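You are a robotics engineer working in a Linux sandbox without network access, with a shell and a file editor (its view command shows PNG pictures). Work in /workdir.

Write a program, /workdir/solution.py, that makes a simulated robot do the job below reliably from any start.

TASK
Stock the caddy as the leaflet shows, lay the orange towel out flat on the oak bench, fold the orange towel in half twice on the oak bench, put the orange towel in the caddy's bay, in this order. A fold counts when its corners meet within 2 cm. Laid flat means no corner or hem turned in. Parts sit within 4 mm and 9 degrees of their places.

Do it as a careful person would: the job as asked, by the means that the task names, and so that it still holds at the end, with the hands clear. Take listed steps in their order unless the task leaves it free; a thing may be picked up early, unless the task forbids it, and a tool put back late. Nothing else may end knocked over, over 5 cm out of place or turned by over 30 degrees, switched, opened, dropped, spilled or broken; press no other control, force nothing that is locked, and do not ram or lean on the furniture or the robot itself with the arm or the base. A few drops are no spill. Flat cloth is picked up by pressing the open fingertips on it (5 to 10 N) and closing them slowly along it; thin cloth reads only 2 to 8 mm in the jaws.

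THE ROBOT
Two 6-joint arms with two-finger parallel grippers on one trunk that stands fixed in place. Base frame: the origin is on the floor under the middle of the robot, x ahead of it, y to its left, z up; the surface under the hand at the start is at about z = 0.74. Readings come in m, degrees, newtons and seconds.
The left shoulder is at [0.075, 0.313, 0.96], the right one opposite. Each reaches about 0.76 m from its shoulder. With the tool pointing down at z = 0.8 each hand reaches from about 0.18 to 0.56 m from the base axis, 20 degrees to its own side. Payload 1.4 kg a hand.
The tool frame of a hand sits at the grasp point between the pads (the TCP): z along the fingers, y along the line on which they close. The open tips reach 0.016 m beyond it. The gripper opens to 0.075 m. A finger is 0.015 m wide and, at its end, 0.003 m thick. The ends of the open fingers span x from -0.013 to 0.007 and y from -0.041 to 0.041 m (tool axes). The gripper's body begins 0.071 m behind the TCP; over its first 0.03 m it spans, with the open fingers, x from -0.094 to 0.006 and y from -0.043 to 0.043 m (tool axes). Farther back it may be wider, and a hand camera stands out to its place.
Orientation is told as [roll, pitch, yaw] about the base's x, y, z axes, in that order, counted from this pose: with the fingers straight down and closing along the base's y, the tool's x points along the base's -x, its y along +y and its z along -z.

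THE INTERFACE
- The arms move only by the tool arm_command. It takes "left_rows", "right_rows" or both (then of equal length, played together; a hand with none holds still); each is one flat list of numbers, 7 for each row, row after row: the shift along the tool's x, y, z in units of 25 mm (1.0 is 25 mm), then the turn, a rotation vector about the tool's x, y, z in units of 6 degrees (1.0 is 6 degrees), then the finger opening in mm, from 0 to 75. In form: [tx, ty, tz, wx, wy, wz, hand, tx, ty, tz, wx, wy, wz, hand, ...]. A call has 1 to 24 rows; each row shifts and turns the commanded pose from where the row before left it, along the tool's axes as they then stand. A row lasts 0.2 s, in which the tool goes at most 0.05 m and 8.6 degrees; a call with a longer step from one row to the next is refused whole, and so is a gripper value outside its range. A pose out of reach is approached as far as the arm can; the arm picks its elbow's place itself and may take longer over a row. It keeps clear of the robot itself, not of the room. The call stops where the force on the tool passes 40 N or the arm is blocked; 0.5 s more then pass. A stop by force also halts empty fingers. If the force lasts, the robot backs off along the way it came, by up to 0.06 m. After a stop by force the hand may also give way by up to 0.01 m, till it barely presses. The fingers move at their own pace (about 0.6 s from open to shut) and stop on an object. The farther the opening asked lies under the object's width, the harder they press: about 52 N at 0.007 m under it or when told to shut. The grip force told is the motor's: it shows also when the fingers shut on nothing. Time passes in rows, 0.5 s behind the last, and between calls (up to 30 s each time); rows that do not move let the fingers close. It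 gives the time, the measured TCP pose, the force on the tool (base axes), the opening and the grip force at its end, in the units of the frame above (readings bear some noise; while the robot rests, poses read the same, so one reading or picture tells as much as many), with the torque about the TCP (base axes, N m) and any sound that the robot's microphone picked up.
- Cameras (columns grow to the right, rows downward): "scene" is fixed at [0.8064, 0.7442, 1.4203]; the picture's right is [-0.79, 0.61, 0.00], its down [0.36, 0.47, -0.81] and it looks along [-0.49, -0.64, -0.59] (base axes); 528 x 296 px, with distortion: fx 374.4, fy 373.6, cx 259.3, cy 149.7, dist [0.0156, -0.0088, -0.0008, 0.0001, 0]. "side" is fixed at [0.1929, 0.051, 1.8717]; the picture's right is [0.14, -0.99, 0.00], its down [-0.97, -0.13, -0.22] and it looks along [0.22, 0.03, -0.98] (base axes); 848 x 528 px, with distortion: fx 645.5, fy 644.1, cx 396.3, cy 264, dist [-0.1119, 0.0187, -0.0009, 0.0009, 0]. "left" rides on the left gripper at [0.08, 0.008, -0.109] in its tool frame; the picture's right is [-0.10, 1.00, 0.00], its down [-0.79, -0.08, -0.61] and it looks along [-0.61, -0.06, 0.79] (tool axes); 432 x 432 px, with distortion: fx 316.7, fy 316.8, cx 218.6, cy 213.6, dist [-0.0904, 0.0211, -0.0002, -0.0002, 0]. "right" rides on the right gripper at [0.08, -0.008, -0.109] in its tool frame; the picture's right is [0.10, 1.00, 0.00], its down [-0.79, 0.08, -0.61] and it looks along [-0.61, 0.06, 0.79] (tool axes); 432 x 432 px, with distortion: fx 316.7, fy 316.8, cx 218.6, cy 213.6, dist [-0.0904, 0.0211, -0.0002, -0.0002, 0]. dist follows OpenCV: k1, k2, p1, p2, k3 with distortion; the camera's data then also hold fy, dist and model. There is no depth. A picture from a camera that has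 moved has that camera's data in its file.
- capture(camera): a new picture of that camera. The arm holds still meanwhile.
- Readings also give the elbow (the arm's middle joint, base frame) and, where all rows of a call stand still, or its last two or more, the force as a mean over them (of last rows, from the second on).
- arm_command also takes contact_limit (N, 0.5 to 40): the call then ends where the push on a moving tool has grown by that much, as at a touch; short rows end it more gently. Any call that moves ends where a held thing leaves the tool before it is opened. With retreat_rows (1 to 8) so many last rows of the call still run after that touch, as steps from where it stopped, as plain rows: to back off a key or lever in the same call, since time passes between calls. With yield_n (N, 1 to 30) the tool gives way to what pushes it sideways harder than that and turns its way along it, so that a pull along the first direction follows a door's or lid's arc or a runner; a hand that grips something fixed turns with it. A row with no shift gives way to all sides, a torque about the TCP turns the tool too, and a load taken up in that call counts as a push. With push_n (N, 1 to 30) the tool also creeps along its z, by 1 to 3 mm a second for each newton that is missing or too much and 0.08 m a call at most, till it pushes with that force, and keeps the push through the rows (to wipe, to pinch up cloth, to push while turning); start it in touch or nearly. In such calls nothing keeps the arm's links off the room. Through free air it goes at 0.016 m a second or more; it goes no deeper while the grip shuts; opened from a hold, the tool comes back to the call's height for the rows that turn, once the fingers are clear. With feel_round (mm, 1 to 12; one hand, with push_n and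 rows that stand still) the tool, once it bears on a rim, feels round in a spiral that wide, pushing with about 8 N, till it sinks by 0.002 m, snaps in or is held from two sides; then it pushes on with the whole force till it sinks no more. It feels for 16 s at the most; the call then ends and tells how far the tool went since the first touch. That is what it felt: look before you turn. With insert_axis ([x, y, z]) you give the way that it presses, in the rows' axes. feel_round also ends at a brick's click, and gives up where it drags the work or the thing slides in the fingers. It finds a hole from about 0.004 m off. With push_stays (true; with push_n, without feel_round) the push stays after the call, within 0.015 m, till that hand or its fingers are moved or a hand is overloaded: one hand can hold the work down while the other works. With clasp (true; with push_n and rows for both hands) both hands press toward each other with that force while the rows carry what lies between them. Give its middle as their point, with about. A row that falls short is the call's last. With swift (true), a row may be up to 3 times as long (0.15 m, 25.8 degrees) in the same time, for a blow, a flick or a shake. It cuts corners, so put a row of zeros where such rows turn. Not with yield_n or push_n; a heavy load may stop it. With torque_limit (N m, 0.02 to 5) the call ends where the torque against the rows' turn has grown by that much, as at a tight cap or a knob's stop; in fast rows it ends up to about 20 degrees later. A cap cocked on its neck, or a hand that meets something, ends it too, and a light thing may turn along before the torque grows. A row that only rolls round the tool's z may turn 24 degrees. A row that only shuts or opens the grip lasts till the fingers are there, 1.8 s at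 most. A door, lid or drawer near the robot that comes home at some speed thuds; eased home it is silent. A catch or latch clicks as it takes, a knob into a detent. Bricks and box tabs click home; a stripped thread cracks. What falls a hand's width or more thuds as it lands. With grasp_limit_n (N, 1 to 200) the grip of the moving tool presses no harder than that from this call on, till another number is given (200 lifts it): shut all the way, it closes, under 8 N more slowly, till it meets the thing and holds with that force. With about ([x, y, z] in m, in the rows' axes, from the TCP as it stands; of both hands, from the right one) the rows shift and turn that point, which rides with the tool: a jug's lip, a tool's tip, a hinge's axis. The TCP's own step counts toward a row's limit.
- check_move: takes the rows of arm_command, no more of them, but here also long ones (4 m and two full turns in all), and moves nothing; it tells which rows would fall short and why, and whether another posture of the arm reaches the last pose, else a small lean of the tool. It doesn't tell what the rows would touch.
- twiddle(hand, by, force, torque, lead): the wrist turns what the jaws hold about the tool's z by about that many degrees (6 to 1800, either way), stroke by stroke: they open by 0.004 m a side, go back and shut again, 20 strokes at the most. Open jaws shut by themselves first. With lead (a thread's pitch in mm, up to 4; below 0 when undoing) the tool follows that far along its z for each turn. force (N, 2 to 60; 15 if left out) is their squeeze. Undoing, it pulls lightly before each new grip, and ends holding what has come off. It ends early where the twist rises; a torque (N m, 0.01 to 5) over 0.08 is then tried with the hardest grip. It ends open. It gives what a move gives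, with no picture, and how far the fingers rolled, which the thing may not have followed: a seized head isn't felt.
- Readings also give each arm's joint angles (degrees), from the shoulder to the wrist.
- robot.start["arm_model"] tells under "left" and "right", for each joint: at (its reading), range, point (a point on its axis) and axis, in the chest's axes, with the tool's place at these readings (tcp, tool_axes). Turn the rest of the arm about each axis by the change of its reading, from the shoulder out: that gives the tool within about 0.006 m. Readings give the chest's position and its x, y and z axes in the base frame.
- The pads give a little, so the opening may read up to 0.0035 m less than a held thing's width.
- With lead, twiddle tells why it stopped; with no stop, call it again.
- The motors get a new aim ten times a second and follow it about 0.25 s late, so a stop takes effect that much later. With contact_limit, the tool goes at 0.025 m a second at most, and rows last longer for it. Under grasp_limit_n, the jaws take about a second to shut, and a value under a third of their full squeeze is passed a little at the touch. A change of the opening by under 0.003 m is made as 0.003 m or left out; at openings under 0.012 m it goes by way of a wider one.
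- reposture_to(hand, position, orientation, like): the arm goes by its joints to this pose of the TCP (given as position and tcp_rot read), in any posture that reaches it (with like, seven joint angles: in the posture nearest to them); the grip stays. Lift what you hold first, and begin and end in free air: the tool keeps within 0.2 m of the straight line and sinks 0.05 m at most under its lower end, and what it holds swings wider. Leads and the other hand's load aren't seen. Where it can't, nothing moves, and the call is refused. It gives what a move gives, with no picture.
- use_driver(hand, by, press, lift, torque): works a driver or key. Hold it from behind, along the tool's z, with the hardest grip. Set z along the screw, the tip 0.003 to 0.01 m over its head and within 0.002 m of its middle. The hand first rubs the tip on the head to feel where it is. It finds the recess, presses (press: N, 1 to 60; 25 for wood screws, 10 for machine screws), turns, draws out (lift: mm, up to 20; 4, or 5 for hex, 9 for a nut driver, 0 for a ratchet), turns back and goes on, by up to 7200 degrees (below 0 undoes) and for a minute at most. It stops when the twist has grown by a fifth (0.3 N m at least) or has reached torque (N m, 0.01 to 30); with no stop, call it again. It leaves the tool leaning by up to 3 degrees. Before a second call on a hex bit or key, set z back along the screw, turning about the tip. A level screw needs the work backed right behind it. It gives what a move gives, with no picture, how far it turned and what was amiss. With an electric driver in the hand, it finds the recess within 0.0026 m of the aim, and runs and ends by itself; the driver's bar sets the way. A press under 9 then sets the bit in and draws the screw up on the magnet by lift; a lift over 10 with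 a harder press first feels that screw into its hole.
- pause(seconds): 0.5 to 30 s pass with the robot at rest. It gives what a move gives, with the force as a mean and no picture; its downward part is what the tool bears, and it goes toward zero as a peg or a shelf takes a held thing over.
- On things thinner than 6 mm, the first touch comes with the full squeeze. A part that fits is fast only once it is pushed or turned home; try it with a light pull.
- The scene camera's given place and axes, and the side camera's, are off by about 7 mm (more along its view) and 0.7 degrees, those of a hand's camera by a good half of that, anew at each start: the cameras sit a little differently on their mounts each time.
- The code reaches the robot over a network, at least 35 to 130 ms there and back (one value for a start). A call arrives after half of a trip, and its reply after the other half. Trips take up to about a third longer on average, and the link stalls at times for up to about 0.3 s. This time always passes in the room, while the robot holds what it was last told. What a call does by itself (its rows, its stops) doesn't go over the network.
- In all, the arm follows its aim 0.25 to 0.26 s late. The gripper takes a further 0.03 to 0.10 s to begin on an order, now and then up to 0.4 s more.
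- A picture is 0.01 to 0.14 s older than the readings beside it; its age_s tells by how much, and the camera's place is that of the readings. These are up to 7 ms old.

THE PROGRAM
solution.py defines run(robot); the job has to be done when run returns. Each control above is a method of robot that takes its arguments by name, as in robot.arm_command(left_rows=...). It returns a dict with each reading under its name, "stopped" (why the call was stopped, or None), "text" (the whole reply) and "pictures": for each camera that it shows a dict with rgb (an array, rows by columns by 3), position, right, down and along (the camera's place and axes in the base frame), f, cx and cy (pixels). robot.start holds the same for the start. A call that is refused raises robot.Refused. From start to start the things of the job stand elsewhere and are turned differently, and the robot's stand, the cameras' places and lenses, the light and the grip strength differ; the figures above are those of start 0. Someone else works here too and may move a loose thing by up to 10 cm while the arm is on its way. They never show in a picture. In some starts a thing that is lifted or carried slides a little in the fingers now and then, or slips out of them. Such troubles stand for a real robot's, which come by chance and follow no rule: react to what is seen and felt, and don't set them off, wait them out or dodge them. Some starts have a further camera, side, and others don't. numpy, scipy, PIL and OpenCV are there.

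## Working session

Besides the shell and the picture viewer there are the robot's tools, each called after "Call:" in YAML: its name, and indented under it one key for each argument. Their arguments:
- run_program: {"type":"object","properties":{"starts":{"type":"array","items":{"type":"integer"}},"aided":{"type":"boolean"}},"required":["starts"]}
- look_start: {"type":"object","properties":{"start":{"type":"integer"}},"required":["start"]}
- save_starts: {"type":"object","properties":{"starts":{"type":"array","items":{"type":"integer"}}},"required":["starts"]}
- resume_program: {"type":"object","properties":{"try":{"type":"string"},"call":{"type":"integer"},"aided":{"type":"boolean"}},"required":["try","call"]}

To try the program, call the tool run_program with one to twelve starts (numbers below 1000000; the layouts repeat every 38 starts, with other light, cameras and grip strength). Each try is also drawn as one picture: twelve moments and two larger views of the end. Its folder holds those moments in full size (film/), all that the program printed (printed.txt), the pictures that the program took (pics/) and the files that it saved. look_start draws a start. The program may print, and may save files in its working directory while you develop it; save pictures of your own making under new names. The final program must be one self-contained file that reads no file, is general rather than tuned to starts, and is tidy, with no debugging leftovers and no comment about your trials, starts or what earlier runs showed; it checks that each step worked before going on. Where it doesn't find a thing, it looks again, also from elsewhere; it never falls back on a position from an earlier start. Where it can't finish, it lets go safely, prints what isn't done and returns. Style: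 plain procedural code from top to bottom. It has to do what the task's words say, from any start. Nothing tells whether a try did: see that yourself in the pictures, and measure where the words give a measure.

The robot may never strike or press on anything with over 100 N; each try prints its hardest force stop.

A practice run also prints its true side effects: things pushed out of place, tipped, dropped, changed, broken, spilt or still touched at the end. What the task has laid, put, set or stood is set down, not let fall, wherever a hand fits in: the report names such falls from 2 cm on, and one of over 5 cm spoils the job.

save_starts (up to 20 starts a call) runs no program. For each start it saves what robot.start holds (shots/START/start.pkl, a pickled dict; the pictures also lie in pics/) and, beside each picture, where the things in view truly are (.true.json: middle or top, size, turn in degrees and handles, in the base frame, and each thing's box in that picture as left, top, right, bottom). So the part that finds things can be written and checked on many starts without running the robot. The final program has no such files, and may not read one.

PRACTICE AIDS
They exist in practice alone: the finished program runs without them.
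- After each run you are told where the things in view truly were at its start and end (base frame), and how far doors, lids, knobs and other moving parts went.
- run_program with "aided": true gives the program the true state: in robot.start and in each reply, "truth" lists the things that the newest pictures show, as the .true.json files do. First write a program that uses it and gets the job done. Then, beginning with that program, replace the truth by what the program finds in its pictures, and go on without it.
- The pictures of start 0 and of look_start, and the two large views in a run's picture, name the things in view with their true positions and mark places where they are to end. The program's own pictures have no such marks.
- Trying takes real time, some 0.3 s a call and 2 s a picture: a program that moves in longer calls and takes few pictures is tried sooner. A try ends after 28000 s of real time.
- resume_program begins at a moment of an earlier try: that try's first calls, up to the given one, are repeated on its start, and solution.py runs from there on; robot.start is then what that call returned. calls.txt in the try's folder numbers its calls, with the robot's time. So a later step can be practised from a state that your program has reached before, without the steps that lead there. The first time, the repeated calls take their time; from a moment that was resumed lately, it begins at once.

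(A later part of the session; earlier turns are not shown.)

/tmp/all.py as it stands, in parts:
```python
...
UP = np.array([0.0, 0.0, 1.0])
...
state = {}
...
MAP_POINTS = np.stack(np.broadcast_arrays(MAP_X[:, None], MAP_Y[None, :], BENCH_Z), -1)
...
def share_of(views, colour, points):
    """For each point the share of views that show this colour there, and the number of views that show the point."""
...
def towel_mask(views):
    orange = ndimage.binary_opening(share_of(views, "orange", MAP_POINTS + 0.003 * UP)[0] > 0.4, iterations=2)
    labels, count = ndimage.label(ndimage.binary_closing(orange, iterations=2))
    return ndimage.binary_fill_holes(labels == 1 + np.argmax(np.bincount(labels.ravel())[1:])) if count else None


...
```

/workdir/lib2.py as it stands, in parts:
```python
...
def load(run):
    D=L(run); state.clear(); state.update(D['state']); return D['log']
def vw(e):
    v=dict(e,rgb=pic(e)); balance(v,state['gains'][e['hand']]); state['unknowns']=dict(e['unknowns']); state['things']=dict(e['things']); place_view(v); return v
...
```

```bash
cd /workdir && cat src/kin.py src/cam.py src/see.py src/cal.py src/bench.py
```

```text
import functools
import math
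import numpy as np
import cv2
from scipy.spatial.transform import Rotation
from scipy import ndimage

# ---------------------------------------------------------------- geometry of the robot

BENCH_Z = 0.74
UP = np.array([0.0, 0.0, 1.0])
TOOL_DOWN = np.diag([-1.0, 1.0, -1.0])
ARM_BASE = {"left": np.array([0.06, 0.3, 0.96]), "right": np.array([0.06, -0.3, 0.96])}
OTHER = {"left": "right", "right": "left"}
SHOULDER_OUT, UPPER_ARM, FOREARM, FOREARM_BEND = 0.02, 0.264, 0.2523, 13.76
WRIST_LINK, WRIST_TO_TCP = 0.0736, np.array([0.044, 0.0, 0.1667])
JOINT_LOW = np.array([-140.0, -80.0, 37.0, -82.0, 10.0, -110.0])
JOINT_HIGH = np.array([140.0, 110.0, 165.0, 82.0, 170.0, 110.0])


def unit(v):
    v = np.asarray(v, float)
    return v / (np.linalg.norm(v) + 1e-12)


def cross(a, b):
    return np.array([a[1] * b[2] - a[2] * b[1], a[2] * b[0] - a[0] * b[2], a[0] * b[1] - a[1] * b[0]])


def rot(vector):
    return cv2.Rodrigues(np.asarray(vector, float))[0]


def rotvec(matrix):
    return Rotation.from_matrix(matrix).as_rotvec()


def wrap(degrees):
    return (degrees + 180.0) % 360.0 - 180.0


def heading(degrees):
    return np.array([math.cos(math.radians(degrees)), math.sin(math.radians(degrees)), 0.0])


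def bearing(v):
    return math.degrees(math.atan2(v[1], v[0]))


def tool_axes(yaw, tilt=0.0, lean=0.0):
    """Fingers down, swung forward by tilt and to the left by lean, the whole turned by yaw."""
    return rot([0, 0, math.radians(yaw)]) @ rot([0, -math.radians(tilt), 0]) @ rot([math.radians(lean), 0, 0]) @ TOOL_DOWN


def joints_for(hand, p, R):
    """Joint angles (degrees) that put the TCP at p, R; the elbow is straight where the arm is too short."""
    wrist = p - R @ WRIST_TO_TCP - ARM_BASE[hand]
    swing = bearing(wrist)
    out, side = heading(swing), heading(swing + 90)
    z = R[:, 2]
    pitch = math.degrees(math.atan2(z @ out, z[2])) % 360.0
    link = math.sin(math.radians(pitch)) * out + math.cos(math.radians(pitch)) * UP
    hinge = cross(link, side)
    roll = math.degrees(math.atan2(R[:, 1] @ hinge, -R[:, 0] @ hinge))
    end = wrist - WRIST_LINK * link - SHOULDER_OUT * out
    d = math.hypot(end @ out, end[2])
    bend = math.acos(min(1.0, max(-1.0, (d * d - UPPER_ARM ** 2 - FOREARM ** 2) / (2 * UPPER_ARM * FOREARM))))
    shoulder = math.degrees(math.atan2(end @ out, end[2])
                            - math.atan2(FOREARM * math.sin(bend), UPPER_ARM + FOREARM * math.cos(bend)))
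    elbow = math.degrees(bend) + FOREARM_BEND
    return np.array([swing, shoulder, elbow, wrap(pitch - shoulder - elbow),
                     90.0 + math.degrees(math.asin(np.clip(z @ side, -1, 1))), roll])


def joint_margin(q):
    """Degrees that the tightest joint has left; below zero the pose is out of reach."""
    return float(min((q - JOINT_LOW).min(), (JOINT_HIGH - q).min()))


def pose_for(hand, q):
    """TCP position and axes at these joint angles."""
    out, side = heading(q[0]), heading(q[0] + 90)

    def direction(angle):
        return math.sin(math.radians(angle)) * out + math.cos(math.radians(angle)) * UP

    link = direction(q[1] + q[2] + q[3])
    wrist = (ARM_BASE[hand] + SHOULDER_OUT * out + UPPER_ARM * direction(q[1])
             + FOREARM * direction(q[1] + q[2] - FOREARM_BEND) + WRIST_LINK * link)
    hinge = cross(link, side)
    z = math.cos(math.radians(q[4] - 90)) * link + math.sin(math.radians(q[4] - 90)) * side
    across = cross(hinge, z)
    c, s = math.cos(math.radians(q[5])), math.sin(math.radians(q[5]))
    x, y = -c * hinge + s * across, s * hinge + c * across
    R = np.column_stack([x, y, z])
    return wrist + R @ WRIST_TO_TCP, R


# ---------------------------------------------------------------- cameras
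# A view is a dict: rgb, K, dist, and the camera's place t and axes R (columns right, down, along).

def view_of(picture):
    R = np.column_stack([picture["right"], picture["down"], picture["along"]])
    K = np.array([[picture["f"], 0, picture["cx"]], [0, picture.get("fy", picture["f"]), picture["cy"]], [0, 0, 1.0]])
    return {"rgb": np.ascontiguousarray(picture["rgb"]), "K": K, "dist": np.array(picture.get("dist", np.zeros(5)), float),
            "t": np.array(picture["position"], float), "R": rot(rotvec(R))}


def project(view, points):
    """Pixels of points; points behind the camera or far outside its field give -10000."""
    c = (np.asarray(points, float) - view["t"]) @ view["R"]
    depth = np.maximum(c[..., 2], 1e-6)
    x, y = c[..., 0] / depth, c[..., 1] / depth
    r2 = np.minimum(x * x + y * y, 100.0)
    k1, k2, p1, p2, k3 = view["dist"]
    gain = 1 + r2 * (k1 + r2 * (k2 + r2 * k3))
    K = view["K"]
    u = K[0, 0] * (x * gain + 2 * p1 * x * y + p2 * (r2 + 2 * x * x)) + K[0, 2]
    v = K[1, 1] * (y * gain + p1 * (r2 + 2 * y * y) + 2 * p2 * x * y) + K[1, 2]
    return np.where(((c[..., 2] > 0.01) & (r2 < 2.0))[..., None], np.stack([u, v], -1), -10000.0)


def rays(view, pixels):
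    flat = cv2.undistortPoints(np.asarray(pixels, np.float64).reshape(-1, 1, 2), view["K"], view["dist"]).reshape(-1, 2)
    d = np.column_stack([flat, np.ones(len(flat))]) @ view["R"].T
    return d / np.linalg.norm(d, axis=1, keepdims=True)


def on_level(view, pixels, z):
    """Where the pixels' rays meet the level z."""
    d = rays(view, pixels)
    return view["t"] + d * ((z - view["t"][2]) / np.minimum(d[:, 2], -1e-3))[:, None]


def sample(image, pixels):
    pixels = np.asarray(pixels, np.float32)
    flat = pixels.reshape(-1, pixels.shape[-2], 2) if pixels.ndim > 2 else pixels.reshape(-1, 1, 2)
    values = cv2.remap(image, flat[..., 0], flat[..., 1], cv2.INTER_LINEAR, borderMode=cv2.BORDER_CONSTANT, borderValue=0)
    return values.reshape(pixels.shape[:-1] + image.shape[2:])


# ---------------------------------------------------------------- colours
# Pictures are balanced so that oak has one standard tint. Ranges: hue (OpenCV), saturation, value.

OAK_TINT = np.array([1.0, 0.79, 0.56])
COLOURS = {"blue": (100, 121, 90, 255, 35, 255), "red": (178.5, 7, 135, 255, 35, 255),
           "yellow": (17, 33, 170, 255, 60, 255), "green": (40, 85, 90, 255, 30, 255),
           "purple": (123, 152, 75, 255, 30, 255), "pink": (156, 178.5, 85, 255, 55, 255),
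           "teal": (50, 104, 14, 88, 55, 255), "white": (0, 180, 0, 54, 125, 255),
           "black": (0, 180, 0, 255, 0, 66), "orange": (7, 15, 168, 255, 45, 255),
           "oak": (12, 19, 95, 150, 90, 255), "beige": (13, 23, 58, 93, 70, 255), "paper": (0, 180, 0, 57, 100, 255)}


def oak_gains(pictures):
    """Channel gains that give the oak in these pictures the standard tint."""
    pixels = np.concatenate([p[:int(0.4 * len(p)):3, ::3].reshape(-1, 3) for p in pictures])
    hue, saturation, value = cv2.cvtColor(pixels[None], cv2.COLOR_RGB2HSV)[0].T
    oak = pixels[(hue >= 11) & (hue <= 22) & (saturation > 80) & (saturation < 165) & (value > 100) & (value < 250)].astype(float)
    if len(oak) < 200:
        return np.ones(3)
    return OAK_TINT / np.median(oak / oak[:, :1], axis=0)


def balance(view, gains):
    view["colour"] = cv2.GaussianBlur(view["rgb"].astype(np.float32), (0, 0), 0.6) * gains.astype(np.float32)
    view["hsv"] = cv2.cvtColor(view["colour"] / 255.0, cv2.COLOR_RGB2HSV) * np.float32([0.5, 255, 255])
    view["masks"] = {}


def colour_mask(view, colour):
    if colour not in view["masks"]:
        h0, h1, s0, s1, v0, v1 = COLOURS[colour]
        hue, saturation, value = np.moveaxis(view["hsv"], -1, 0)
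        tinted = (hue >= h0) & (hue <= h1) if h0 < h1 else (hue >= h0) | (hue <= h1)
        mask = tinted & (saturation >= s0) & (saturation <= s1) & (value >= v0) & (np.minimum(value, 255) <= v1)
        view["masks"][colour] = mask.astype(np.float32)
    return view["masks"][colour]


# ---------------------------------------------------------------- shapes of the things
# Each supply is a turned shape: rows of height, radius (mm) and the colour of the band that ends there.

PROFILES = {


# ---------------------------------------------------------------- calibration
# The readings come from the motors. Each arm has nineteen unknowns, fitted to all that the cameras saw:
# six joint offsets and a twist of the hand (degrees), shifts of the hand and of the whole arm (mm),
# and the turn (degrees) and shift (mm) of its camera on the mount.

UNKNOWN_SIZES = np.array([0.11, 0.11, 0.08, 2.9, 1.8, 2.4, 0.9, 0.6, 0.5, 0.9, 0.7, 0.9, 0.7, 0.3, 0.3, 0.3, 2.5, 2.6, 4.2])
UNKNOWNS = len(UNKNOWN_SIZES)
USUAL_POSTURE = np.array([0.0, 25.0, 80.0, 75.0, 90.0, 0.0])
VIEW_NOISE = np.array([0.0008] * 3 + [math.radians(0.12)] * 3)
FINGERTIP = np.array([0.0063, 0.0397, 0.016])
state = {}


@functools.lru_cache(8)
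def base_error(hand, pitch, swing, roll):
    """The shift and tilt of the whole arm by which the readings are about right in the usual posture, despite the wrist's offsets."""
    usual = pose_for(hand, USUAL_POSTURE + [0, 0, 0, pitch, swing, roll])[0] - pose_for(hand, USUAL_POSTURE)[0]
    return np.array([0.0035, 0.00135 * swing, -0.0013]) - usual, rot(np.radians([0.044 * pitch * np.sign(ARM_BASE[hand][1]), -0.86, 0]))


def true_pose(hand, q, unknowns=None):
    """Where the tool truly is at these joint readings."""
    u = state["unknowns"][hand] if unknowns is None else unknowns
    upper, fore, wrist = np.sin(np.radians([q[1], q[1] + q[2] - FOREARM_BEND, q[1] + q[2] + q[3]]))
    sag = [0.0032 * q[0] - 0.226 * u[4] + 0.031 * u[5], 0.93 + 0.29 * upper - 0.4 * fore, 0.5 * fore - 0.375, 0.4 + 0.55 * wrist, 0.0071 * (90 - q[4]), 0]
    p, R = pose_for(hand, q + sag + u[:6])
    R = R @ rot(UP * math.radians(u[6]))
    shift, tilt = base_error(hand, *u[3:6])
    p = p + shift + (R @ (u[7:10] + [-0.8, 0, -1.24]) + u[10:13] - 1.6 * heading(q[0])) / 1000.0
    return ARM_BASE[hand] + tilt @ (p - ARM_BASE[hand]), tilt @ R


def read_joints(hand, p, R):
    """The joint readings at which the tool truly stands at p, R."""
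    aim, axes = p, R
    for _ in range(4):
        q = joints_for(hand, aim, axes)
        (got, got_axes), (plain, plain_axes) = true_pose(hand, q), pose_for(hand, q)
        aim, axes = p + plain - got, plain_axes @ got_axes.T @ R
    return joints_for(hand, aim, axes)


def mount_of(hand, unknowns=None):
    u = state["unknowns"][hand] if unknowns is None else unknowns
    place, axes = state["mount"][hand]
    return place + axes @ u[16:] / 1000.0, axes @ rot(np.radians(u[13:16]))


def camera_pose(hand, q, unknowns=None):
    p, R = true_pose(hand, q, unknowns)
    place, axes = mount_of(hand, unknowns)
    return p + R @ place, R @ axes


def finger_points(opening):
    """Corners of the two fingers and of the bar behind them, in tool axes."""
    blade = np.array([[0.008, 0, 0.016], [0.008, 0.003, 0.016], [-0.008, 0, 0.016], [-0.014, 0, 0.011], [-0.09, 0, -0.04],
                      [-0.09, 0.012, -0.045], [-0.044, 0.028, -0.042], [0.002, 0.009, -0.042], [0.002, 0, -0.042], [-0.09, 0.02, -0.07], [-0.02, 0.028, -0.07]])
    bar = np.array([[x, y, z] for x in (-0.09, -0.016) for y in (-0.06, 0.06) for z in (-0.05, -0.075)])
    return [(blade + [0, opening / 2, 0]) * [1, side, 1] for side in (-1, 1)] + [bar]


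def place_view(view):
    """Gives a hand camera's view its true place, and marks what the gripper leaves clear."""
    hand = view["hand"]
    view["t"], view["R"] = camera_pose(hand, view["joints"])
    view["tool"] = true_pose(hand, view["joints"])
    clear = np.zeros(view["rgb"].shape[:2], np.uint8)
    clear[3:-3, 3:-3] = 1
    for part in finger_points(view["opening"]):
        pixels = project(view, view["tool"][0] + part @ view["tool"][1].T)
        hull = cv2.convexHull(pixels[pixels[:, 0] > -9000].astype(np.int32))
        cv2.fillConvexPoly(clear, hull, 0)
        cv2.polylines(clear, [hull], True, 0, 5 if hand in state["tips"] else 30)
    view["clear"] = clear.astype(np.float32)


def hand_view(hand, picture, opening):
    view = view_of(picture)
    place, axes = state["mount"][hand]
    R = view["R"] @ axes.T
    view.update(hand=hand, joints=joints_for(hand, view["t"] - R @ place, R), opening=opening)
    balance(view, state["gains"][hand])
    place_view(view)
    return view


def find_fingertips(views):
    """Rays to the two open fingertips, in camera axes. The fingers are what stays dark in all the views."""
    hand = views[0]["hand"]
    bright = np.max([v["colour"].max(2) / np.percentile(v["colour"].max(2), 93) for v in views], axis=0)
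    camera = dict(views[0], t=state["mount"][hand][0], R=state["mount"][hand][1])
    tips = []
    for side in (-1, 1):
        u, v = np.round(project(camera, FINGERTIP * [1, side, 1])).astype(int)
        window = cv2.resize(bright[v - 36:v + 50, u - 40:u + 40], None, fx=4, fy=4, interpolation=cv2.INTER_CUBIC)
        level = (np.percentile(window[-40:], 15) + np.median(window[:80])) / 2
        labels = ndimage.label(window < level)[0]
        bottom = labels[-1][labels[-1] > 0]
        if not len(bottom):
            return None
        rows, columns = np.nonzero(labels == np.bincount(bottom).argmax())
        near = rows < rows.min() + 12
        if rows.min() == 0 or not 12 < np.ptp(columns[near]) < 48:
            return None
        tips.append([u - 40 + (columns[near].mean() + 0.5) / 4 - 0.5, v - 36 + rows.min() / 4 - 0.5])
    found = rays(camera, tips)
    span = np.linalg.norm(FINGERTIP - camera["t"]) * (found[1] - found[0])
    return found @ camera["R"] if abs(math.degrees(math.atan2(span @ camera["R"][:, 1], span @ camera["R"][:, 0]) - math.atan2(camera["R"][1, 1], camera["R"][1, 0]))) < 2.0 else None


def arm_constraints(hand, unknowns):
    """Errors, in units of their likely size, of what is known of an arm apart from the views."""
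    errors = [unknowns / UNKNOWN_SIZES]
    if hand in state["tips"]:
        place, axes = mount_of(hand, unknowns)
        for side, ray in zip((-1, 1), state["tips"][hand]):
            errors.append(np.cross(ray, (FINGERTIP * [1, side, 1] - place) @ axes) / 0.0002)
    for q, point, level in state["touches"][hand]:
        p, R = true_pose(hand, q, unknowns)
        errors.append([((p + R @ point)[2] - level) / 0.002])
    return np.concatenate(errors)


def calibrate(rounds=4):
    """Fits both arms' unknowns, and the places of the things, to all the sightings kept."""
    sightings = state["sightings"]
    things = list({id(s["thing"]): s["thing"] for s in sightings}.values())
    views = list({id(s["view"]): s["view"] for s in sightings}.values())
    column = {id(x): 2 * UNKNOWNS + 3 * k for k, x in enumerate(things)}
    column.update({id(x): 2 * UNKNOWNS + 3 * len(things) + 6 * k for k, x in enumerate(views)})
    size = 2 * UNKNOWNS + 3 * len(things) + 6 * len(views)
    wobble = {id(v): np.zeros(6) for v in views}
    for count in range(rounds):
        H, g = 1e-3 * np.eye(size), np.zeros(size)

        def add(columns, J, errors):
            H[np.ix_(columns, columns)] += J.T @ J
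            g[columns] += J.T @ errors

        own_columns = {"left": np.arange(UNKNOWNS), "right": UNKNOWNS + np.arange(UNKNOWNS)}
        for hand, unknowns in state["unknowns"].items():
            errors = arm_constraints(hand, unknowns)
            add(own_columns[hand], np.column_stack([(arm_constraints(hand, unknowns + 0.01 * e) - errors) / 0.01 for e in np.eye(UNKNOWNS)]), errors)
        for view in views:
            hand, unknowns = view["hand"], state["unknowns"][view["hand"]]
            t, R = camera_pose(hand, view["joints"])
            nudged = [camera_pose(hand, view["joints"], unknowns + 0.01 * e) for e in np.eye(UNKNOWNS)]
            chain = np.column_stack([np.concatenate([t2 - t, rotvec(R2 @ R.T)]) / 0.01 for t2, R2 in nudged])
            off = wobble[id(view)] * VIEW_NOISE
            camera = {"K": view["K"], "t": t + off[:3], "R": rot(off[3:]) @ R}
            view_columns = column[id(view)] + np.arange(6)
            trust = 1.0 / math.sqrt(1 + (wobble[id(view)] ** 2).sum() / 12)
            add(view_columns, trust * np.eye(6), trust * wobble[id(view)])
            for sighting in (s for s in sightings if s["view"] is view):
                thing = sighting["thing"]
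                errors, slopes = edge_errors(camera, thing, *sighting["edges"])
                by_camera = -np.hstack([slopes[:, :3], slopes[:, 3:] + np.cross(thing["at"] - camera["t"], slopes[:, :3])])
                by_thing = slopes[:, [0, 1, 5]] * [0.001, 0.001, 0.01 * (thing["name"] == "caddy")]
                weight = math.sqrt(min(1.0, (60 if thing["name"] == "caddy" else 12) / len(errors))) / 0.7
                if count >= rounds - 2:
                    weight /= math.sqrt(1 + (errors ** 2).mean() / 1.5)
                add(np.concatenate([own_columns[hand], view_columns, column[id(thing)] + np.arange(3)]),
                    weight * np.hstack([by_camera @ chain, by_camera * VIEW_NOISE, by_thing]), weight * errors)
                sighting["error"] = float(np.sqrt((errors ** 2).mean()))
        step = -np.linalg.solve(H, g)
        for hand in OTHER:
            state["unknowns"][hand] = state["unknowns"][hand] + step[own_columns[hand]]
        for view in views:
            wobble[id(view)] += step[column[id(view)]:][:6]
        for thing in things:
            x, y, turn = step[column[id(thing)]:][:3]
            thing["at"], thing["axes"] = thing["at"] + [0.001 * x, 0.001 * y, 0], rot(UP * 0.01 * turn) @ thing["axes"]


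# ---------------------------------------------------------------- the bench, the tray and the leaflet

CELL = 0.004
MAP_X, MAP_Y = np.arange(0.12, 0.92, CELL), np.arange(-0.68, 0.68, CELL)
MAP_POINTS = np.stack(np.broadcast_arrays(MAP_X[:, None], MAP_Y[None, :], BENCH_Z), -1)
TRAY_HALF, TRAY_TOP = np.array([0.135, 0.08]), 0.753
LEAFLET_HALF, LEAFLET_TOP, LEAFLET_SLOPE = 0.21, 0.265, math.radians(63)


def share_of(views, colour, points):
    """For each point the share of views that show this colour there, and the number of views that show the point."""
    hits, seen = 0.0, 0.0
    for view in views:
        pixels = project(view, points)
        clear = sample(view["clear"], pixels) > 0.99
        hits, seen = hits + clear * sample(colour_mask(view, colour), pixels), seen + clear
    return hits / np.maximum(seen, 1), seen


def map_value(grid, points):
    return sample(grid.astype(np.float32), (np.asarray(points)[..., 1::-1] - [MAP_Y[0], MAP_X[0]]) / CELL)


def best_place(views, marks, xs, ys, yaws):
    """The level place and yaw at which marks, rows of (colour, own points, weight), best show their colours."""
    steps = np.array([xs[1] - xs[0], ys[1] - ys[0], yaws[1] - yaws[0]])
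    for _ in range(3):
        places = np.stack(np.meshgrid(xs, ys, yaws, indexing="ij"), -1).reshape(-1, 3)
        turn = np.exp(1j * np.radians(places[:, 2:]))
        score = 0.0
        for colour, own, weight in marks:
            flat = (places[:, :1] + 1j * places[:, 1:2]) + turn * (own[:, 0] + 1j * own[:, 1])
            share, seen = share_of(views, colour, np.stack(np.broadcast_arrays(flat.real, flat.imag, BENCH_Z + own[:, 2]), -1))
            score = score + weight * np.where(seen > 0, share, 0.3).mean(1)
        best = places[np.argmax(score)]
        steps = steps / 2.5
        xs, ys, yaws = (best[k] + steps[k] * np.arange(-3, 4) for k in range(3))
    return {"at": np.array([best[0], best[1], BENCH_Z]), "axes": rot(UP * math.radians(best[2])), "score": float(score.max())}


def rim_points(half, z):
    along = np.linspace(-0.9, 0.9, 7)
    return np.array([[s * half[0], a * half[1], z] for s in (-1, 1) for a in along[1::2]] + [[a * half[0], s * half[1], z] for s in (-1, 1) for a in along])


def find_tray(views, near):
    marks = [("beige", rim_points(TRAY_HALF - 0.014, 0.004), 0.6), ("beige", rim_points(TRAY_HALF - 0.03, 0.004), 0.4),
             ("beige", rim_points(TRAY_HALF + 0.008, 0.008), -0.6), ("oak", rim_points(TRAY_HALF - 0.003, 0.011), -0.5)]
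    span = np.arange(-0.12, 0.121, 0.02)
    tray = best_place(views, marks, near[0] + span, near[1] + span, np.arange(-90, 90, 10.0))
    return tray if tray["score"] > 0.25 else None


def find_leaflet(views):
    """The leaning leaflet, by the middle of its foot edge; its own x points behind it."""
    def face(up, across):
        return np.array([[u * math.cos(LEAFLET_SLOPE), a, u * math.sin(LEAFLET_SLOPE)] for u in up for a in across])

    width = np.linspace(-0.2, 0.2, 11)
    before = np.array([[x, a, 0] for x in (-0.006, -0.025) for a in width])
    marks = [("paper", face((0.006, 0.025), width), 1.0), ("paper", before, -1.0),
             ("paper", face((0.01, 0.04, 0.08), (-0.203, 0.203)), 0.4), ("paper", face((0.005, 0.02), (-0.22, 0.22)), -0.4), ("oak", before, 0.5)]
    leaflet = best_place(views, marks, np.arange(0.44, 0.84, 0.02), np.arange(-0.4, 0.41, 0.04), np.arange(-30, 31, 6.0))
    return leaflet if leaflet["score"] > 0.7 else None


def find_front_edge(views):
    """The x at which the bench begins."""
    oak, seen = share_of(views, "oak", MAP_POINTS[:, np.abs(MAP_Y) < 0.35])
    rows = np.where(seen > 0, (oak > 0.3) - 0.45, 0.0).mean(1)
    rows[(seen > 0).mean(1) < 0.15] = -0.01
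    gains = [rows[k:k + 6].sum() - rows[max(0, k - 6):k].sum() for k in range(len(MAP_X) // 3)]
    return float(MAP_X[np.argmax(gains)])
```

```bash
cd /workdir && cat src/move.py src/dev.py lib2.py dv.py t23.py; ls runs | tail -20; du -sh runs; df -h . | tail -1
```

```text
# ---------------------------------------------------------------- moving
# Rows are steps from the commanded pose, which is kept in state["aim"]. Friction holds each joint back by its
# lag, so the aim leads by that much along the way the joint last turned.

LAG = np.array([0.3, 0.8, 0.55, 0.4, 0.35, 0.35])
STIFFNESS = np.radians([80, 80, 80, 10, 10, 10])
BACKLASH = np.array([0.1, 0, 0, 0, 0, 0])
STILL = [0.0] * 6


def read_pose(hand):
    reply = state["reply"]
    return np.array(reply[hand + "_position"]), Rotation.from_euler("xyz", reply[hand + "_tcp_rot"], degrees=True).as_matrix() @ TOOL_DOWN


def joints_now(hand):
    return joints_for(hand, *read_pose(hand)) + state["loose"][hand]


def tool_now(hand):
    return true_pose(hand, joints_now(hand))


def width_now(hand):
    return state["reply"][hand + "_grip_width"]


def play(rows, **options):
    """Plays rows, a list for each hand; tells why they were stopped, if they were."""
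    for first in range(0, len(next(iter(rows.values()))), 24):
        flat = {hand + "_rows": [float(x) for row in part[first:first + 24] for x in row] for hand, part in rows.items()}
        before = {hand: joints_now(hand) for hand in rows}
        state["reply"] = state["robot"].arm_command(**flat, **options)
        for hand in rows:
            state["loose"][hand] = np.clip(before[hand] - joints_for(hand, *read_pose(hand)), -BACKLASH, BACKLASH)
        if state["reply"]["stopped"]:
            for hand in rows:
                state["aim"][hand] = read_pose(hand)
            return state["reply"]["stopped"]
    return None


def command(paths, touching=False, **options):
    """Leads each hand through its list of joint readings; the lists are equally long."""
    aims, runs = {}, {}
    for hand, path in paths.items():
        last, way, runs[hand] = joints_now(hand), state["way"][hand], np.zeros(6)
        aims[hand] = [state["aim"][hand]]
        for q in path:
            moving = np.abs(q - last) > 0.06
            turned = np.where(moving, np.sign(q - last), way)
            runs[hand] = np.where(turned == way, runs[hand], 0) + np.abs(q - last) * moving
            way, last = turned, np.where(moving, q, last)
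            aims[hand].append(pose_for(hand, q + LAG * way))
        state["way"][hand], state["aim"][hand] = way, aims[hand][-1]
    rows = {hand: [] for hand in paths}
    for k in range(len(path)):
        steps = {hand: (a[k + 1][0] - a[k][0], rotvec(a[k][1].T @ a[k + 1][1])) for hand, a in aims.items()}
        count = max(int(max(np.linalg.norm(shift) / 0.048, np.linalg.norm(turn) / 0.145)) + 1 for shift, turn in steps.values())
        for hand, (shift, turn) in steps.items():
            for part in range(count):
                axes = aims[hand][k][1] @ rot(turn * part / count)
                rows[hand].append([*(shift @ axes / count / 0.025), *(np.degrees(turn) / count / 6), state["grip"][hand]])
    for hand in paths:
        rows[hand].append(STILL + [state["grip"][hand]])
    stopped = play(rows, **options)
    for hand, path in paths.items():
        if not stopped and not touching:
            state["loose"][hand] = np.where(runs[hand] > 0.6, -BACKLASH * state["way"][hand], state["loose"][hand])
            q, aimed = joints_now(hand), joints_for(hand, *state["aim"][hand])
            missed = np.linalg.norm(pose_for(hand, q)[0] - pose_for(hand, path[-1])[0]) > 0.02
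            state["aim"][hand] = pose_for(hand, np.where((runs[hand] > 0.4) | missed, q + LAG * state["way"][hand], aimed))
        log('move', hand[0], len(rows[hand]), 't' * touching, np.round(tool_now(hand)[0], 4), np.round((tool_now(hand)[0] - true_pose(hand, path[-1])[0]) * 1000, 1), round(width_now(hand) * 1000, 1), stopped or '', extra())  #dev
    return stopped


def set_grip(hands, opening, **options):
    for hand in hands:
        state["grip"][hand] = opening * 1000.0
    return play({hand: [STILL + [opening * 1000.0]] for hand in hands}, **options)


def levers(hand, point):
    """How a point of the tool moves for each degree of each joint."""
    q = joints_now(hand)
    places = np.array([p + R @ point for p, R in (pose_for(hand, q + 0.1 * e) for e in np.eye(7, 6, -1))])
    return (places[1:] - places[0]).T / 0.1


def aim_at(hand, q, count=1):
    """Takes the aim to these joint readings in so many rows. Gives how far the tool went."""
    before, start, rows = joints_now(hand), tool_now(hand)[0], []
    count = max(count, steps_between(state["aim"][hand], pose_for(hand, q), 0.03))
    for between in np.linspace(joints_for(hand, *state["aim"][hand]), q, count + 1)[1:]:
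        (p, R), aim = state["aim"][hand], pose_for(hand, between)
        rows.append([*((aim[0] - p) @ R / 0.025), *(np.degrees(rotvec(R.T @ aim[1])) / 6), state["grip"][hand]])
        state["aim"][hand] = aim
    play({hand: rows + [STILL + [state["grip"][hand]]]})
    turned = joints_now(hand) - before
    state["way"][hand] = np.where(np.abs(turned) > 0.08, np.sign(turned), state["way"][hand])
    log('nudge', hand[0], np.round((tool_now(hand)[0] - start) * 1000, 1), np.round(state['reply'][hand + '_contact_force'], 1), state['reply']['stopped'] or '')  #dev
    return tool_now(hand)[0] - start


def nudge(hand, down, aside=(0, 0, 0)):
    """Lowers the aim by a small step and shifts it with the least turn of the joints. Gives how far the tool went."""
    p, R = state["aim"][hand]
    point = state["held"][hand]["at"] if state["held"][hand] else np.zeros(3)
    return aim_at(hand, joints_for(hand, p - down * UP, R) + np.linalg.pinv(levers(hand, point)) @ aside)


def press(hand, point, force):
    """Bears straight down with this force on what the tool's point touches. Gives how far the tool went."""
    turns = -force * np.degrees(levers(hand, point)[2]) / STIFFNESS
    return aim_at(hand, joints_now(hand) + turns + np.clip(turns, -LAG, LAG), 2)


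def poses_between(a, b, count):
    turn = rotvec(a[1].T @ b[1])
    return [(a[0] + (b[0] - a[0]) * k / count, a[1] @ rot(turn * k / count)) for k in range(1, count + 1)]


def steps_between(a, b, step):
    return int(max(np.linalg.norm(b[0] - a[0]) / step, np.linalg.norm(rotvec(a[1].T @ b[1])) / 0.12)) + 1


def straight(hand, a, b, step):
    return [read_joints(hand, *pose) for pose in poses_between(a, b, steps_between(a, b, step))]


def by_joints(hand, a, b, step):
    count = int(max(np.abs(b - a).max() / 6.5, np.linalg.norm(pose_for(hand, a)[0] - pose_for(hand, b)[0]) / step)) + 1
    return [a + (b - a) * k / count for k in range(1, count + 1)]


def slide(hand, goal, step=0.02, **options):
    """Moves the tool in a straight line."""
    return command({hand: straight(hand, tool_now(hand), goal, step)}, **options)


def settle(hand, place, within):
    """Corrects the tool's place till it is within so much of the one wanted."""
    for _ in range(6):
        off = place - tool_now(hand)[0]
        if np.linalg.norm(off * [1, 1, 0.6]) < within:
            break
        nudge(hand, 0.0, np.clip(off, -0.004, 0.004))


def look(hand):
    picture = state["robot"].capture(camera=hand)
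    view = hand_view(hand, picture["pictures"][hand], width_now(hand))
    view["joints"] = view["joints"] + state["loose"][hand]
    place_view(view)
    keep(view, picture)  #dev
    return view


# ---------------------------------------------------------------- keeping clear

ENVELOPES = {"yellow": [(0.078, 0.012), (0.108, 0.0165)], "white": [(0.086, 0.016)], "red": [(0.074, 0.025), (0.086, 0.017), (0.128, 0.005)],
             "blue": [(0.09, 0.018), (0.128, 0.0105)], "pink": [(0.108, 0.011)], "purple": [(0.055, 0.0135), (0.084, 0.0085)], "green": [(0.056, 0.026)]}
WALL_Y = -0.6


@functools.lru_cache(None)
def gripper_balls(millimetres):
    """The gripper as balls in tool axes, rows of place and radius: first the two blades, then the rest."""
    half, blades = millimetres / 2000.0, []
    for back in np.linspace(0, 0.058, 7):
        low, high = max(-0.09, -0.009 - 1.45 * back), 0.007 - 0.09 * back
        for s in np.linspace(-1, 1, 2 + int((high - low) / 0.016)):
            thick = 0.003 + back * (0.12 + 0.26 * (1 - s * s))
            blades += [[(low + high + s * (high - low)) / 2, side * y, 0.016 - back, 0.0] for side in (-1, 1) for y in (half, half + thick)]
    outer = max(0.046, half + 0.024)
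    rest = [[x, y, z, 0.004] for x in (-0.09, -0.067, -0.044, -0.021, 0.002) for y in np.linspace(-outer, outer, 9) for z in (-0.066, -0.097)]
    rest += [[x, y, -0.048, 0.004] for x in (-0.07, -0.044, -0.018) for y in (-outer, -half - 0.014, half + 0.014, outer)]
    rest += [[-0.044, 0, z, 0.042] for z in (-0.125, -0.16, -0.19)] + [[x, 0, -0.128, 0.009] for x in (0.0, 0.015, 0.03, 0.045, 0.06)]
    return np.array(blades), np.array(rest + [[0.088, 0, -0.118, 0.03]])


def supply_balls(thing):
    angle = np.linspace(0, 2 * math.pi, 8, endpoint=False)
    heights = np.linspace(0, HEIGHTS[thing["name"]], 6)
    radii = [next(r for top, r in ENVELOPES[thing["name"]] if top >= h - 1e-6) for h in heights]
    own = np.array([[r * math.cos(a), r * math.sin(a), h] for h, r in zip(heights, radii) for a in angle])
    return np.column_stack([thing["at"] + own @ thing["axes"].T, np.zeros(len(own))])


def outside(a, b):
    """Distance from a body, given the distances beyond two of its faces that meet squarely."""
    return np.hypot(np.maximum(a, 0), np.maximum(b, 0)) + np.minimum(np.maximum(a, b), 0)


def gap_to_supply(thing, points):
    own = (points - thing["at"]) @ thing["axes"]
    out = np.hypot(own[:, 0], own[:, 1])
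    return np.min([outside(out - r, np.maximum(own[:, 2] - top, -own[:, 2])) for top, r in ENVELOPES[thing["name"]]], axis=0)


def gap_to_box(thing, half, top, points):
    own = np.abs((points - thing["at"]) @ thing["axes"])
    return outside(outside(own[:, 0] - half[0], own[:, 1] - half[1]), points[:, 2] - top)


def gaps(points, without=()):
    """Distance of each point from all that stands about, but for what is named in without."""
    found = [points[:, 1] - WALL_Y, outside(points[:, 0] - 0.14, points[:, 2] - 0.93)]
    if "bench" not in without:
        found.append(points[:, 2] - BENCH_Z)
    for name, thing in state["things"].items():
        if name in without:
            continue
        if name in PROFILES:
            found.append(gap_to_supply(thing, points))
        elif name == "leaflet":
            x, y, z = ((points - thing["at"]) @ thing["axes"]).T
            face = np.max([z * math.cos(LEAFLET_SLOPE) - x * math.sin(LEAFLET_SLOPE), z - LEAFLET_TOP, x - 0.22], axis=0)
            found.append(outside(face, np.abs(y) - LEAFLET_HALF) - 0.006)
        else:
            half, top = {"caddy": (CADDY_HALF, CADDY_TOP), "tray": (TRAY_HALF, TRAY_TOP)}.get(name) or (thing["half"], thing["top"])
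            found.append(gap_to_box(thing, half, top, points))
    return np.min(found, axis=0)


def clearance(hand, pose, opening, held=None, without=(), q=None):
    """The least distance of the hand, its forearm and what it holds from anything else."""
    p, R = pose
    balls = np.vstack(gripper_balls(round(opening * 1000)) + ((supply_balls(held),) if held else ()))
    q = joints_for(hand, p, R) if q is None else q
    out = heading(q[0])
    upper, link = (math.sin(a) * out + math.cos(a) * UP for a in np.radians([q[1], q[1] + q[2] + q[3]]))
    elbow, wrist = ARM_BASE[hand] + SHOULDER_OUT * out + UPPER_ARM * upper, p - R @ WRIST_TO_TCP - WRIST_LINK * link
    points = np.vstack([p + balls[:, :3] @ R.T, wrist + np.linspace(0, 0.8, 5)[:, None] * (elbow - wrist)])
    camera = points[len(balls) - (len(supply_balls(held)) if held else 0) - 1]
    own_arm = np.linalg.norm((camera - ARM_BASE[hand])[:2]) - 0.085
    return min(float((gaps(points, without) - np.append(balls[:, 3], [0.045] * 5)).min()), own_arm)


def within_reach(hand, pose):
    return min(joint_margin(read_joints(hand, *pose)), joints_for(hand, *pose)[2] - JOINT_LOW[2] + 6)


def raised(hand, pose, z):
    """The pose at height z or above, drawn toward the arm as far as its reach needs."""
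    p = np.array([pose[0][0], pose[0][1], max(z, pose[0][2])])
    for _ in range(12):
        if z <= pose[0][2] or within_reach(hand, (p, pose[1])) > 0:
            break
        p = p + 0.015 * unit((ARM_BASE[hand] - p) * [1, 1, 0])
    return p, pose[1]


def travel(hand, goal, without=()):
    """Takes the hand to the goal by the lowest way that keeps clear of everything."""
    start, held = tool_now(hand), state["held"][hand]
    opening, step = max(width_now(hand), state["grip"][hand] / 1000.0), 0.028 if held else 0.04
    ends = [(pose[0], clearance(hand, pose, opening, held, without)) for pose in (start, goal)]
    best = None
    for lift in np.arange(0, 0.25, 0.03):
        z = min(start[0][2], goal[0][2]) + lift
        up, over = raised(hand, start, z), raised(hand, goal, z)
        first, second = read_joints(hand, *up), read_joints(hand, *over)
        path = straight(hand, start, up, 0.02) + [first] if z > start[0][2] + 0.005 else []
        path += by_joints(hand, first, second, step)
        path += [second] + straight(hand, over, goal, 0.02) if z > goal[0][2] + 0.005 else [read_joints(hand, *goal)]
        spare = 1.0
        for q in by_halves(path):
            pose = true_pose(hand, q)
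            need = min([0.025] + [gap + 0.25 * np.linalg.norm(pose[0] - p) for p, gap in ends]) - 0.003
            spare = min(spare, clearance(hand, pose, opening, held, without, q) - need, (joint_margin(q) + 3) / 500)
        if best is None or spare > best[0]:
            best = spare, path
        if spare >= 0:
            break
    log('travel', hand[0], round(lift, 2), round(best[0], 3), np.round([e[1] for e in ends], 3))  #dev
    return command({hand: best[1]})


def by_halves(path):
    return path + [(a + b) / 2 for a, b in zip(path, path[1:])]


def park(hand):
    side = np.sign(ARM_BASE[hand][1])
    if side * tool_now(hand)[0][1] < 0.36 or tool_now(hand)[0][2] < 0.93:
        travel(hand, (np.array([0.29, side * 0.39, 0.97]), tool_axes(side * 15, 0)))


def lookout(hand, target, turn, tilt, distance):
    """A clear pose from which the hand's camera sees the target, near the wanted turn from the arm's way, tilt and distance."""
    place, _ = mount_of(hand)
    yaw, best = bearing(target - ARM_BASE[hand]), None
    options = [(abs(more) + 0.7 * abs(lean) + 200 * farther + 40 * (1 - part), more, lean, farther, part) for more in (0, 10, 20, 30, 40)
               for lean in (0, -12, 12) for farther in (0, 0.04, 0.09, 0.15) for part in (1.0, 0.5)]
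    for _, more, lean, farther, part in sorted(options):
        R = tool_axes(yaw + part * turn, tilt + more, lean)
        pose = target - R @ (place + (distance + farther) * unit([-0.38, -0.04 * np.sign(place[1]), 0.92])), R
        if within_reach(hand, pose) > 2 and clearance(hand, pose, state["grip"][hand] / 1000.0, state["held"][hand]) > state["berth"]:
            best = pose
            break
    return best


def look_at(hand, target, turn=0, tilt=0, distance=0.28):
    pose = lookout(hand, np.asarray(target, float), turn, tilt, distance)
    if pose is None:
        return None
    travel(hand, pose)
    return look(hand)


import pickle, time, traceback
LOG = []
NM = dict(blue='blue screen spray', red='red air blower', white='white swab tube', yellow='yellow key brush', green='green gel tub', purple='purple lube bottle', pink='pink keycap puller', caddy='grey cleaning caddy', towel='orange towel', tray='beige supplies tray')
TRUTH = {}
np.set_printoptions(suppress=True, legacy='1.25', linewidth=300)
def log(*a):
    with open('log.txt', 'a') as f: print('%d' % state.get('reply', {}).get('time', 0), '#%d' % len(LOG), *a, file=f)
def extra():
    return ' | '.join(l[:260] for l in state['reply']['text'].split('\n') if not l.startswith(('left_', 'right_', 'time', 'chest', 'left joint', 'right joint', 'stopped')) and l.strip() and 'truth' not in l[:20])
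def keep(view, reply):
    for t in reply.get('truth') or []:
        o = TRUTH.get(t['name'])
        if o and 'centre' in t and 'centre' in o and np.linalg.norm(np.subtract(t['centre'], o['centre'])) > 0.008 and t['name'] != NM.get(state.get('busy')):
            log('MOVED', t['name'], o['centre'], t['centre'], t.get('tilt'))
        TRUTH[t['name']] = t
    LOG.append(dict({k: view[k] for k in ('K', 'dist', 't', 'R', 'hand', 'joints', 'opening', 'tool')}, png=cv2.imencode('.png', view['rgb'])[1], truth=reply.get('truth'),
                    held=state['held'][view['hand']], things={n: {k: v for k, v in t.items()} for n, t in state['things'].items()}, unknowns=dict(state['unknowns'])))
def truth_of(t):
    T = TRUTH.get(NM[t['name']])
    o = 'm%.2f n%d ' % (t['match'], len(t['edges'][0])) if 'match' in t else ''
    if not T: return o + str(np.round(t['at'], 3))
    c = t['at'] + (t['axes'][:, 2] * HEIGHTS[t['name']] / 2 if t['name'] in HEIGHTS else -0.014 * UP)
    return o + 'err' + str(np.round((c - T['centre']) * 1000, 1)) + ' tilt %s' % T.get('tilt')
def true_miss(name):
    T, C = TRUTH.get(NM[name]), TRUTH.get(NM['caddy'])
    if not T or not C: return ''
    h = np.array(C['centre']) + rot(UP * np.radians(C['yaw'])) @ [RINGS[name][0], RINGS[name][1], 0.014 + HEIGHTS[name] / 2]
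    return 'miss' + str(np.round((T['centre'] - h) * 1000, 1)) + ' tilt %s' % T.get('tilt')
def save():
    pickle.dump(dict(log=LOG, snaps=SNAPS, cloths=CLOTHS, state={k: v for k, v in state.items() if k not in ('robot', 'reply')}), open('log.pkl', 'wb'))
def mark(name):
    state['reply'] = state['robot'].arm_command(left_rows=STILL + [state['grip']['left']])
    log('MARK', name, state['reply']['time'])
    pickle.dump({k: v for k, v in state.items() if k not in ('robot',)} | dict(reply={k: v for k, v in state['reply'].items() if k != 'pictures'}), open(name + '.pkl', 'wb'))
LAYOUTS = {0: [0.407, -0.29], 1: [0.46, -0.345], 2: [0.507, -0.415], 3: [0.332, -0.326], 4: [0.535, -0.339], 5: [0.473, -0.293], 6: [0.451, -0.374], 7: [0.446, -0.377], 8: [0.414, -0.446], 9: [0.554, -0.425], 10: [0.499, -0.39], 11: [0.321, -0.293], 12: [0.472, -0.315], 13: [0.524, -0.368], 14: [0.444, -0.334], 15: [0.419, -0.312], 16: [0.461, -0.405], 17: [0.462, -0.335], 18: [0.511, -0.36], 19: [0.46, -0.437], 20: [0.478, -0.295], 21: [0.419, -0.318], 22: [0.439, -0.261], 23: [0.428, -0.438], 24: [0.416, -0.301], 25: [0.391, -0.383], 26: [0.465, -0.442], 27: [0.451, -0.306], 28: [0.369, -0.373], 29: [0.449, -0.355], 30: [0.365, -0.455], 31: [0.466, -0.382], 32: [0.475, -0.305], 33: [0.497, -0.355], 34: [0.469, -0.28], 35: [0.455, -0.198], 36: [0.455, -0.452], 37: [0.543, -0.425]}
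def layout():
    c = state['things']['caddy']['at'][:2]
    return min(LAYOUTS, key=lambda i: np.linalg.norm(c - LAYOUTS[i]))
def snap(tag, cams=('side', 'scene')):
    for c in cams:
        r = state['robot'].capture(camera=c)
        for t in r.get('truth') or []: TRUTH[t['name']] = t
        SNAPS.append((tag, c, cv2.imencode('.png', r['pictures'][c]['rgb'])[1]))
    T = TRUTH.get(NM['towel'])
    if T: log('TOWEL', tag, (np.array(T['own_corners']) * 1000).round().astype(int).tolist(), T['lies_open'], T['top_z'], {k: v for k, v in T.items() if k not in ('name', 'centre', 'corners', 'own_corners', 'lies_open', 'top_z', 'box')} or '')
SNAPS = []; CLOTHS = []
job = run
def run(robot):
    t0 = time.time()
    try:
        job(robot)
    except Exception:
        log(traceback.format_exc()); print('CRASH')
    log('END real', round(time.time() - t0), 'cpu', round(time.process_time()))
    save()
import pickle
src=''.join(open(f).read() for f in ('src/kin.py','src/cam.py','src/see.py','prof.py','src/see2.py','src/cal.py','src/bench.py','src/move.py','src/survey.py','src/stock.py'))
import os
if os.path.exists('src/towel.py'): src+=open('src/towel.py').read()
open('/tmp/all.py','w').write(src)
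exec(compile(src,'/tmp/all.py','exec'))
from dv import *
NM=dict(blue='blue screen spray',red='red air blower',white='white swab tube',yellow='yellow key brush',green='green gel tub',purple='purple lube bottle',pink='pink keycap puller',caddy='grey cleaning caddy',towel='orange towel',tray='beige supplies tray')
np.set_printoptions(suppress=True,linewidth=200,legacy='1.25')
def log(*a): pass
def truth_of(t): return ''
def load(run):
    D=L(run); state.clear(); state.update(D['state']); return D['log']
def vw(e):
    v=dict(e,rgb=pic(e)); balance(v,state['gains'][e['hand']]); state['unknowns']=dict(e['unknowns']); state['things']=dict(e['things']); place_view(v); return v
def tr(e,n): return next((t for t in e['truth'] or [] if t['name']==NM[n]),None)
def draw(v,things,z=2):
    im=cv2.resize(np.clip(v['colour']*(0.6+0.4*v['clear'][...,None]),0,255).astype(np.uint8),None,fx=z,fy=z,interpolation=cv2.INTER_CUBIC)
    for t in things:
        own=(ring_edges() if t['name']=='caddy' else supply_edges(t,v['t']))[0]
        for o,c in ((own,(255,0,255)),(t.get('edges',[own[:0]])[0],(0,255,0))):
            for q in project(v,t['at']+o@t['axes'].T): cv2.circle(im,(int((q[0]+.5)*z*4-2),int((q[1]+.5)*z*4-2)),3,c,-1,cv2.LINE_AA,2)
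    return im
import pickle,cv2,numpy as np,glob
def L(run): return pickle.load(open(f'runs/{run}/log.pkl','rb'))
def grid(ims,n,name,scale=1):
    ims=[cv2.resize(i,None,fx=scale,fy=scale,interpolation=cv2.INTER_CUBIC if scale>1 else cv2.INTER_AREA) if scale!=1 else i for i in ims]
    H=max(i.shape[0] for i in ims);W=max(i.shape[1] for i in ims)
    out=np.zeros((H*((len(ims)+n-1)//n),W*n,3),np.uint8)
    for k,i in enumerate(ims):
        if i.ndim==2: i=np.dstack([i]*3)
        out[k//n*H:k//n*H+i.shape[0],k%n*W:k%n*W+i.shape[1]]=i
    cv2.imwrite('v/'+name+'.png',out[:,:,::-1])
def pic(e): return cv2.imdecode(e['png'],1)
from dv import *
import sys
# run:k for hand views, run:tag:cam for snaps
ims=[]
for a in sys.argv[3:]:
    p=a.split(':'); D=L(p[0])
    if len(p)==2: im=pic(D['log'][int(p[1])])
    else:
        im=cv2.imdecode([s for s in D['snaps'] if s[0]==p[1] and s[1]==p[2]][int(p[3]) if len(p)>3 else 0][2],1)
        if p[2]=='side': im=im[60:492,210:642]
        else: im=cv2.resize(im[20:296,110:386],(432,432),interpolation=cv2.INTER_CUBIC)
    ims.append(im)
grid(ims,int(sys.argv[1]),'a',float(sys.argv[2]))
013_start16
013_start2
013_start21
013_start3
013_start35
013_start36
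013_start4
013_start8
013_start9
014_start12
014_start16
014_start2
014_start35
014_start36
014_start8
014_start9
015_start10
016_start12
016_start2
016_start8
2.1G	runs
/dev/vda        252G  5.2G   76G   7% /
```

```bash
cd /workdir && export OMP_NUM_THREADS=1 && cat > t28.py <<'E'
exec(open('lib2.py').read())
for r in ('016_start2','016_start8','014_start9','013_start0'):
    D=load(r); print(r, list(state['things']), len(D), 'towel' in D[20]['things'])
    U=state['unknowns']
    vs=[vw(dict(e,unknowns=U)) for e in D[:8]]
    sh,seen=share_of(vs,'orange',MAP_POINTS+0.003*UP); print((sh>0.4).sum(), (sh>0.2).sum())
    m=towel_mask(vs); print(None if m is None else m.sum())
E
python t28.py
```

```text
Traceback (most recent call last):
  File "/workdir/t28.py", line 3, in <module>
    D=load(r); print(r, list(state['things']), len(D), 'towel' in D[20]['things'])
                                                                  ~^^^^
IndexError: list index out of range
```

```bash
cd /workdir && export OMP_NUM_THREADS=1 && sed -i "s/D\[20\]/D[-1]/" t28.py && python t28.py
```

```text
016_start2 ['leaflet', 'tray', 'towel', 'caddy', 'yellow', 'white', 'red', 'blue', 'pink', 'purple', 'green'] 19 True
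2264 2425
2309
016_start8 ['leaflet', 'tray', 'towel', 'caddy', 'yellow', 'white', 'red', 'blue', 'pink', 'purple', 'green'] 19 True
2277 2448
2387
014_start9 ['leaflet', 'tray', 'towel', 'caddy', 'yellow', 'white', 'red', 'blue', 'pink', 'purple', 'green'] 90 True
2318 2649
2362
013_start0 ['leaflet', 'tray', 'towel', 'caddy', 'yellow', 'white', 'red', 'blue', 'pink', 'purple', 'green'] 85 True
2130 2344
2189
```

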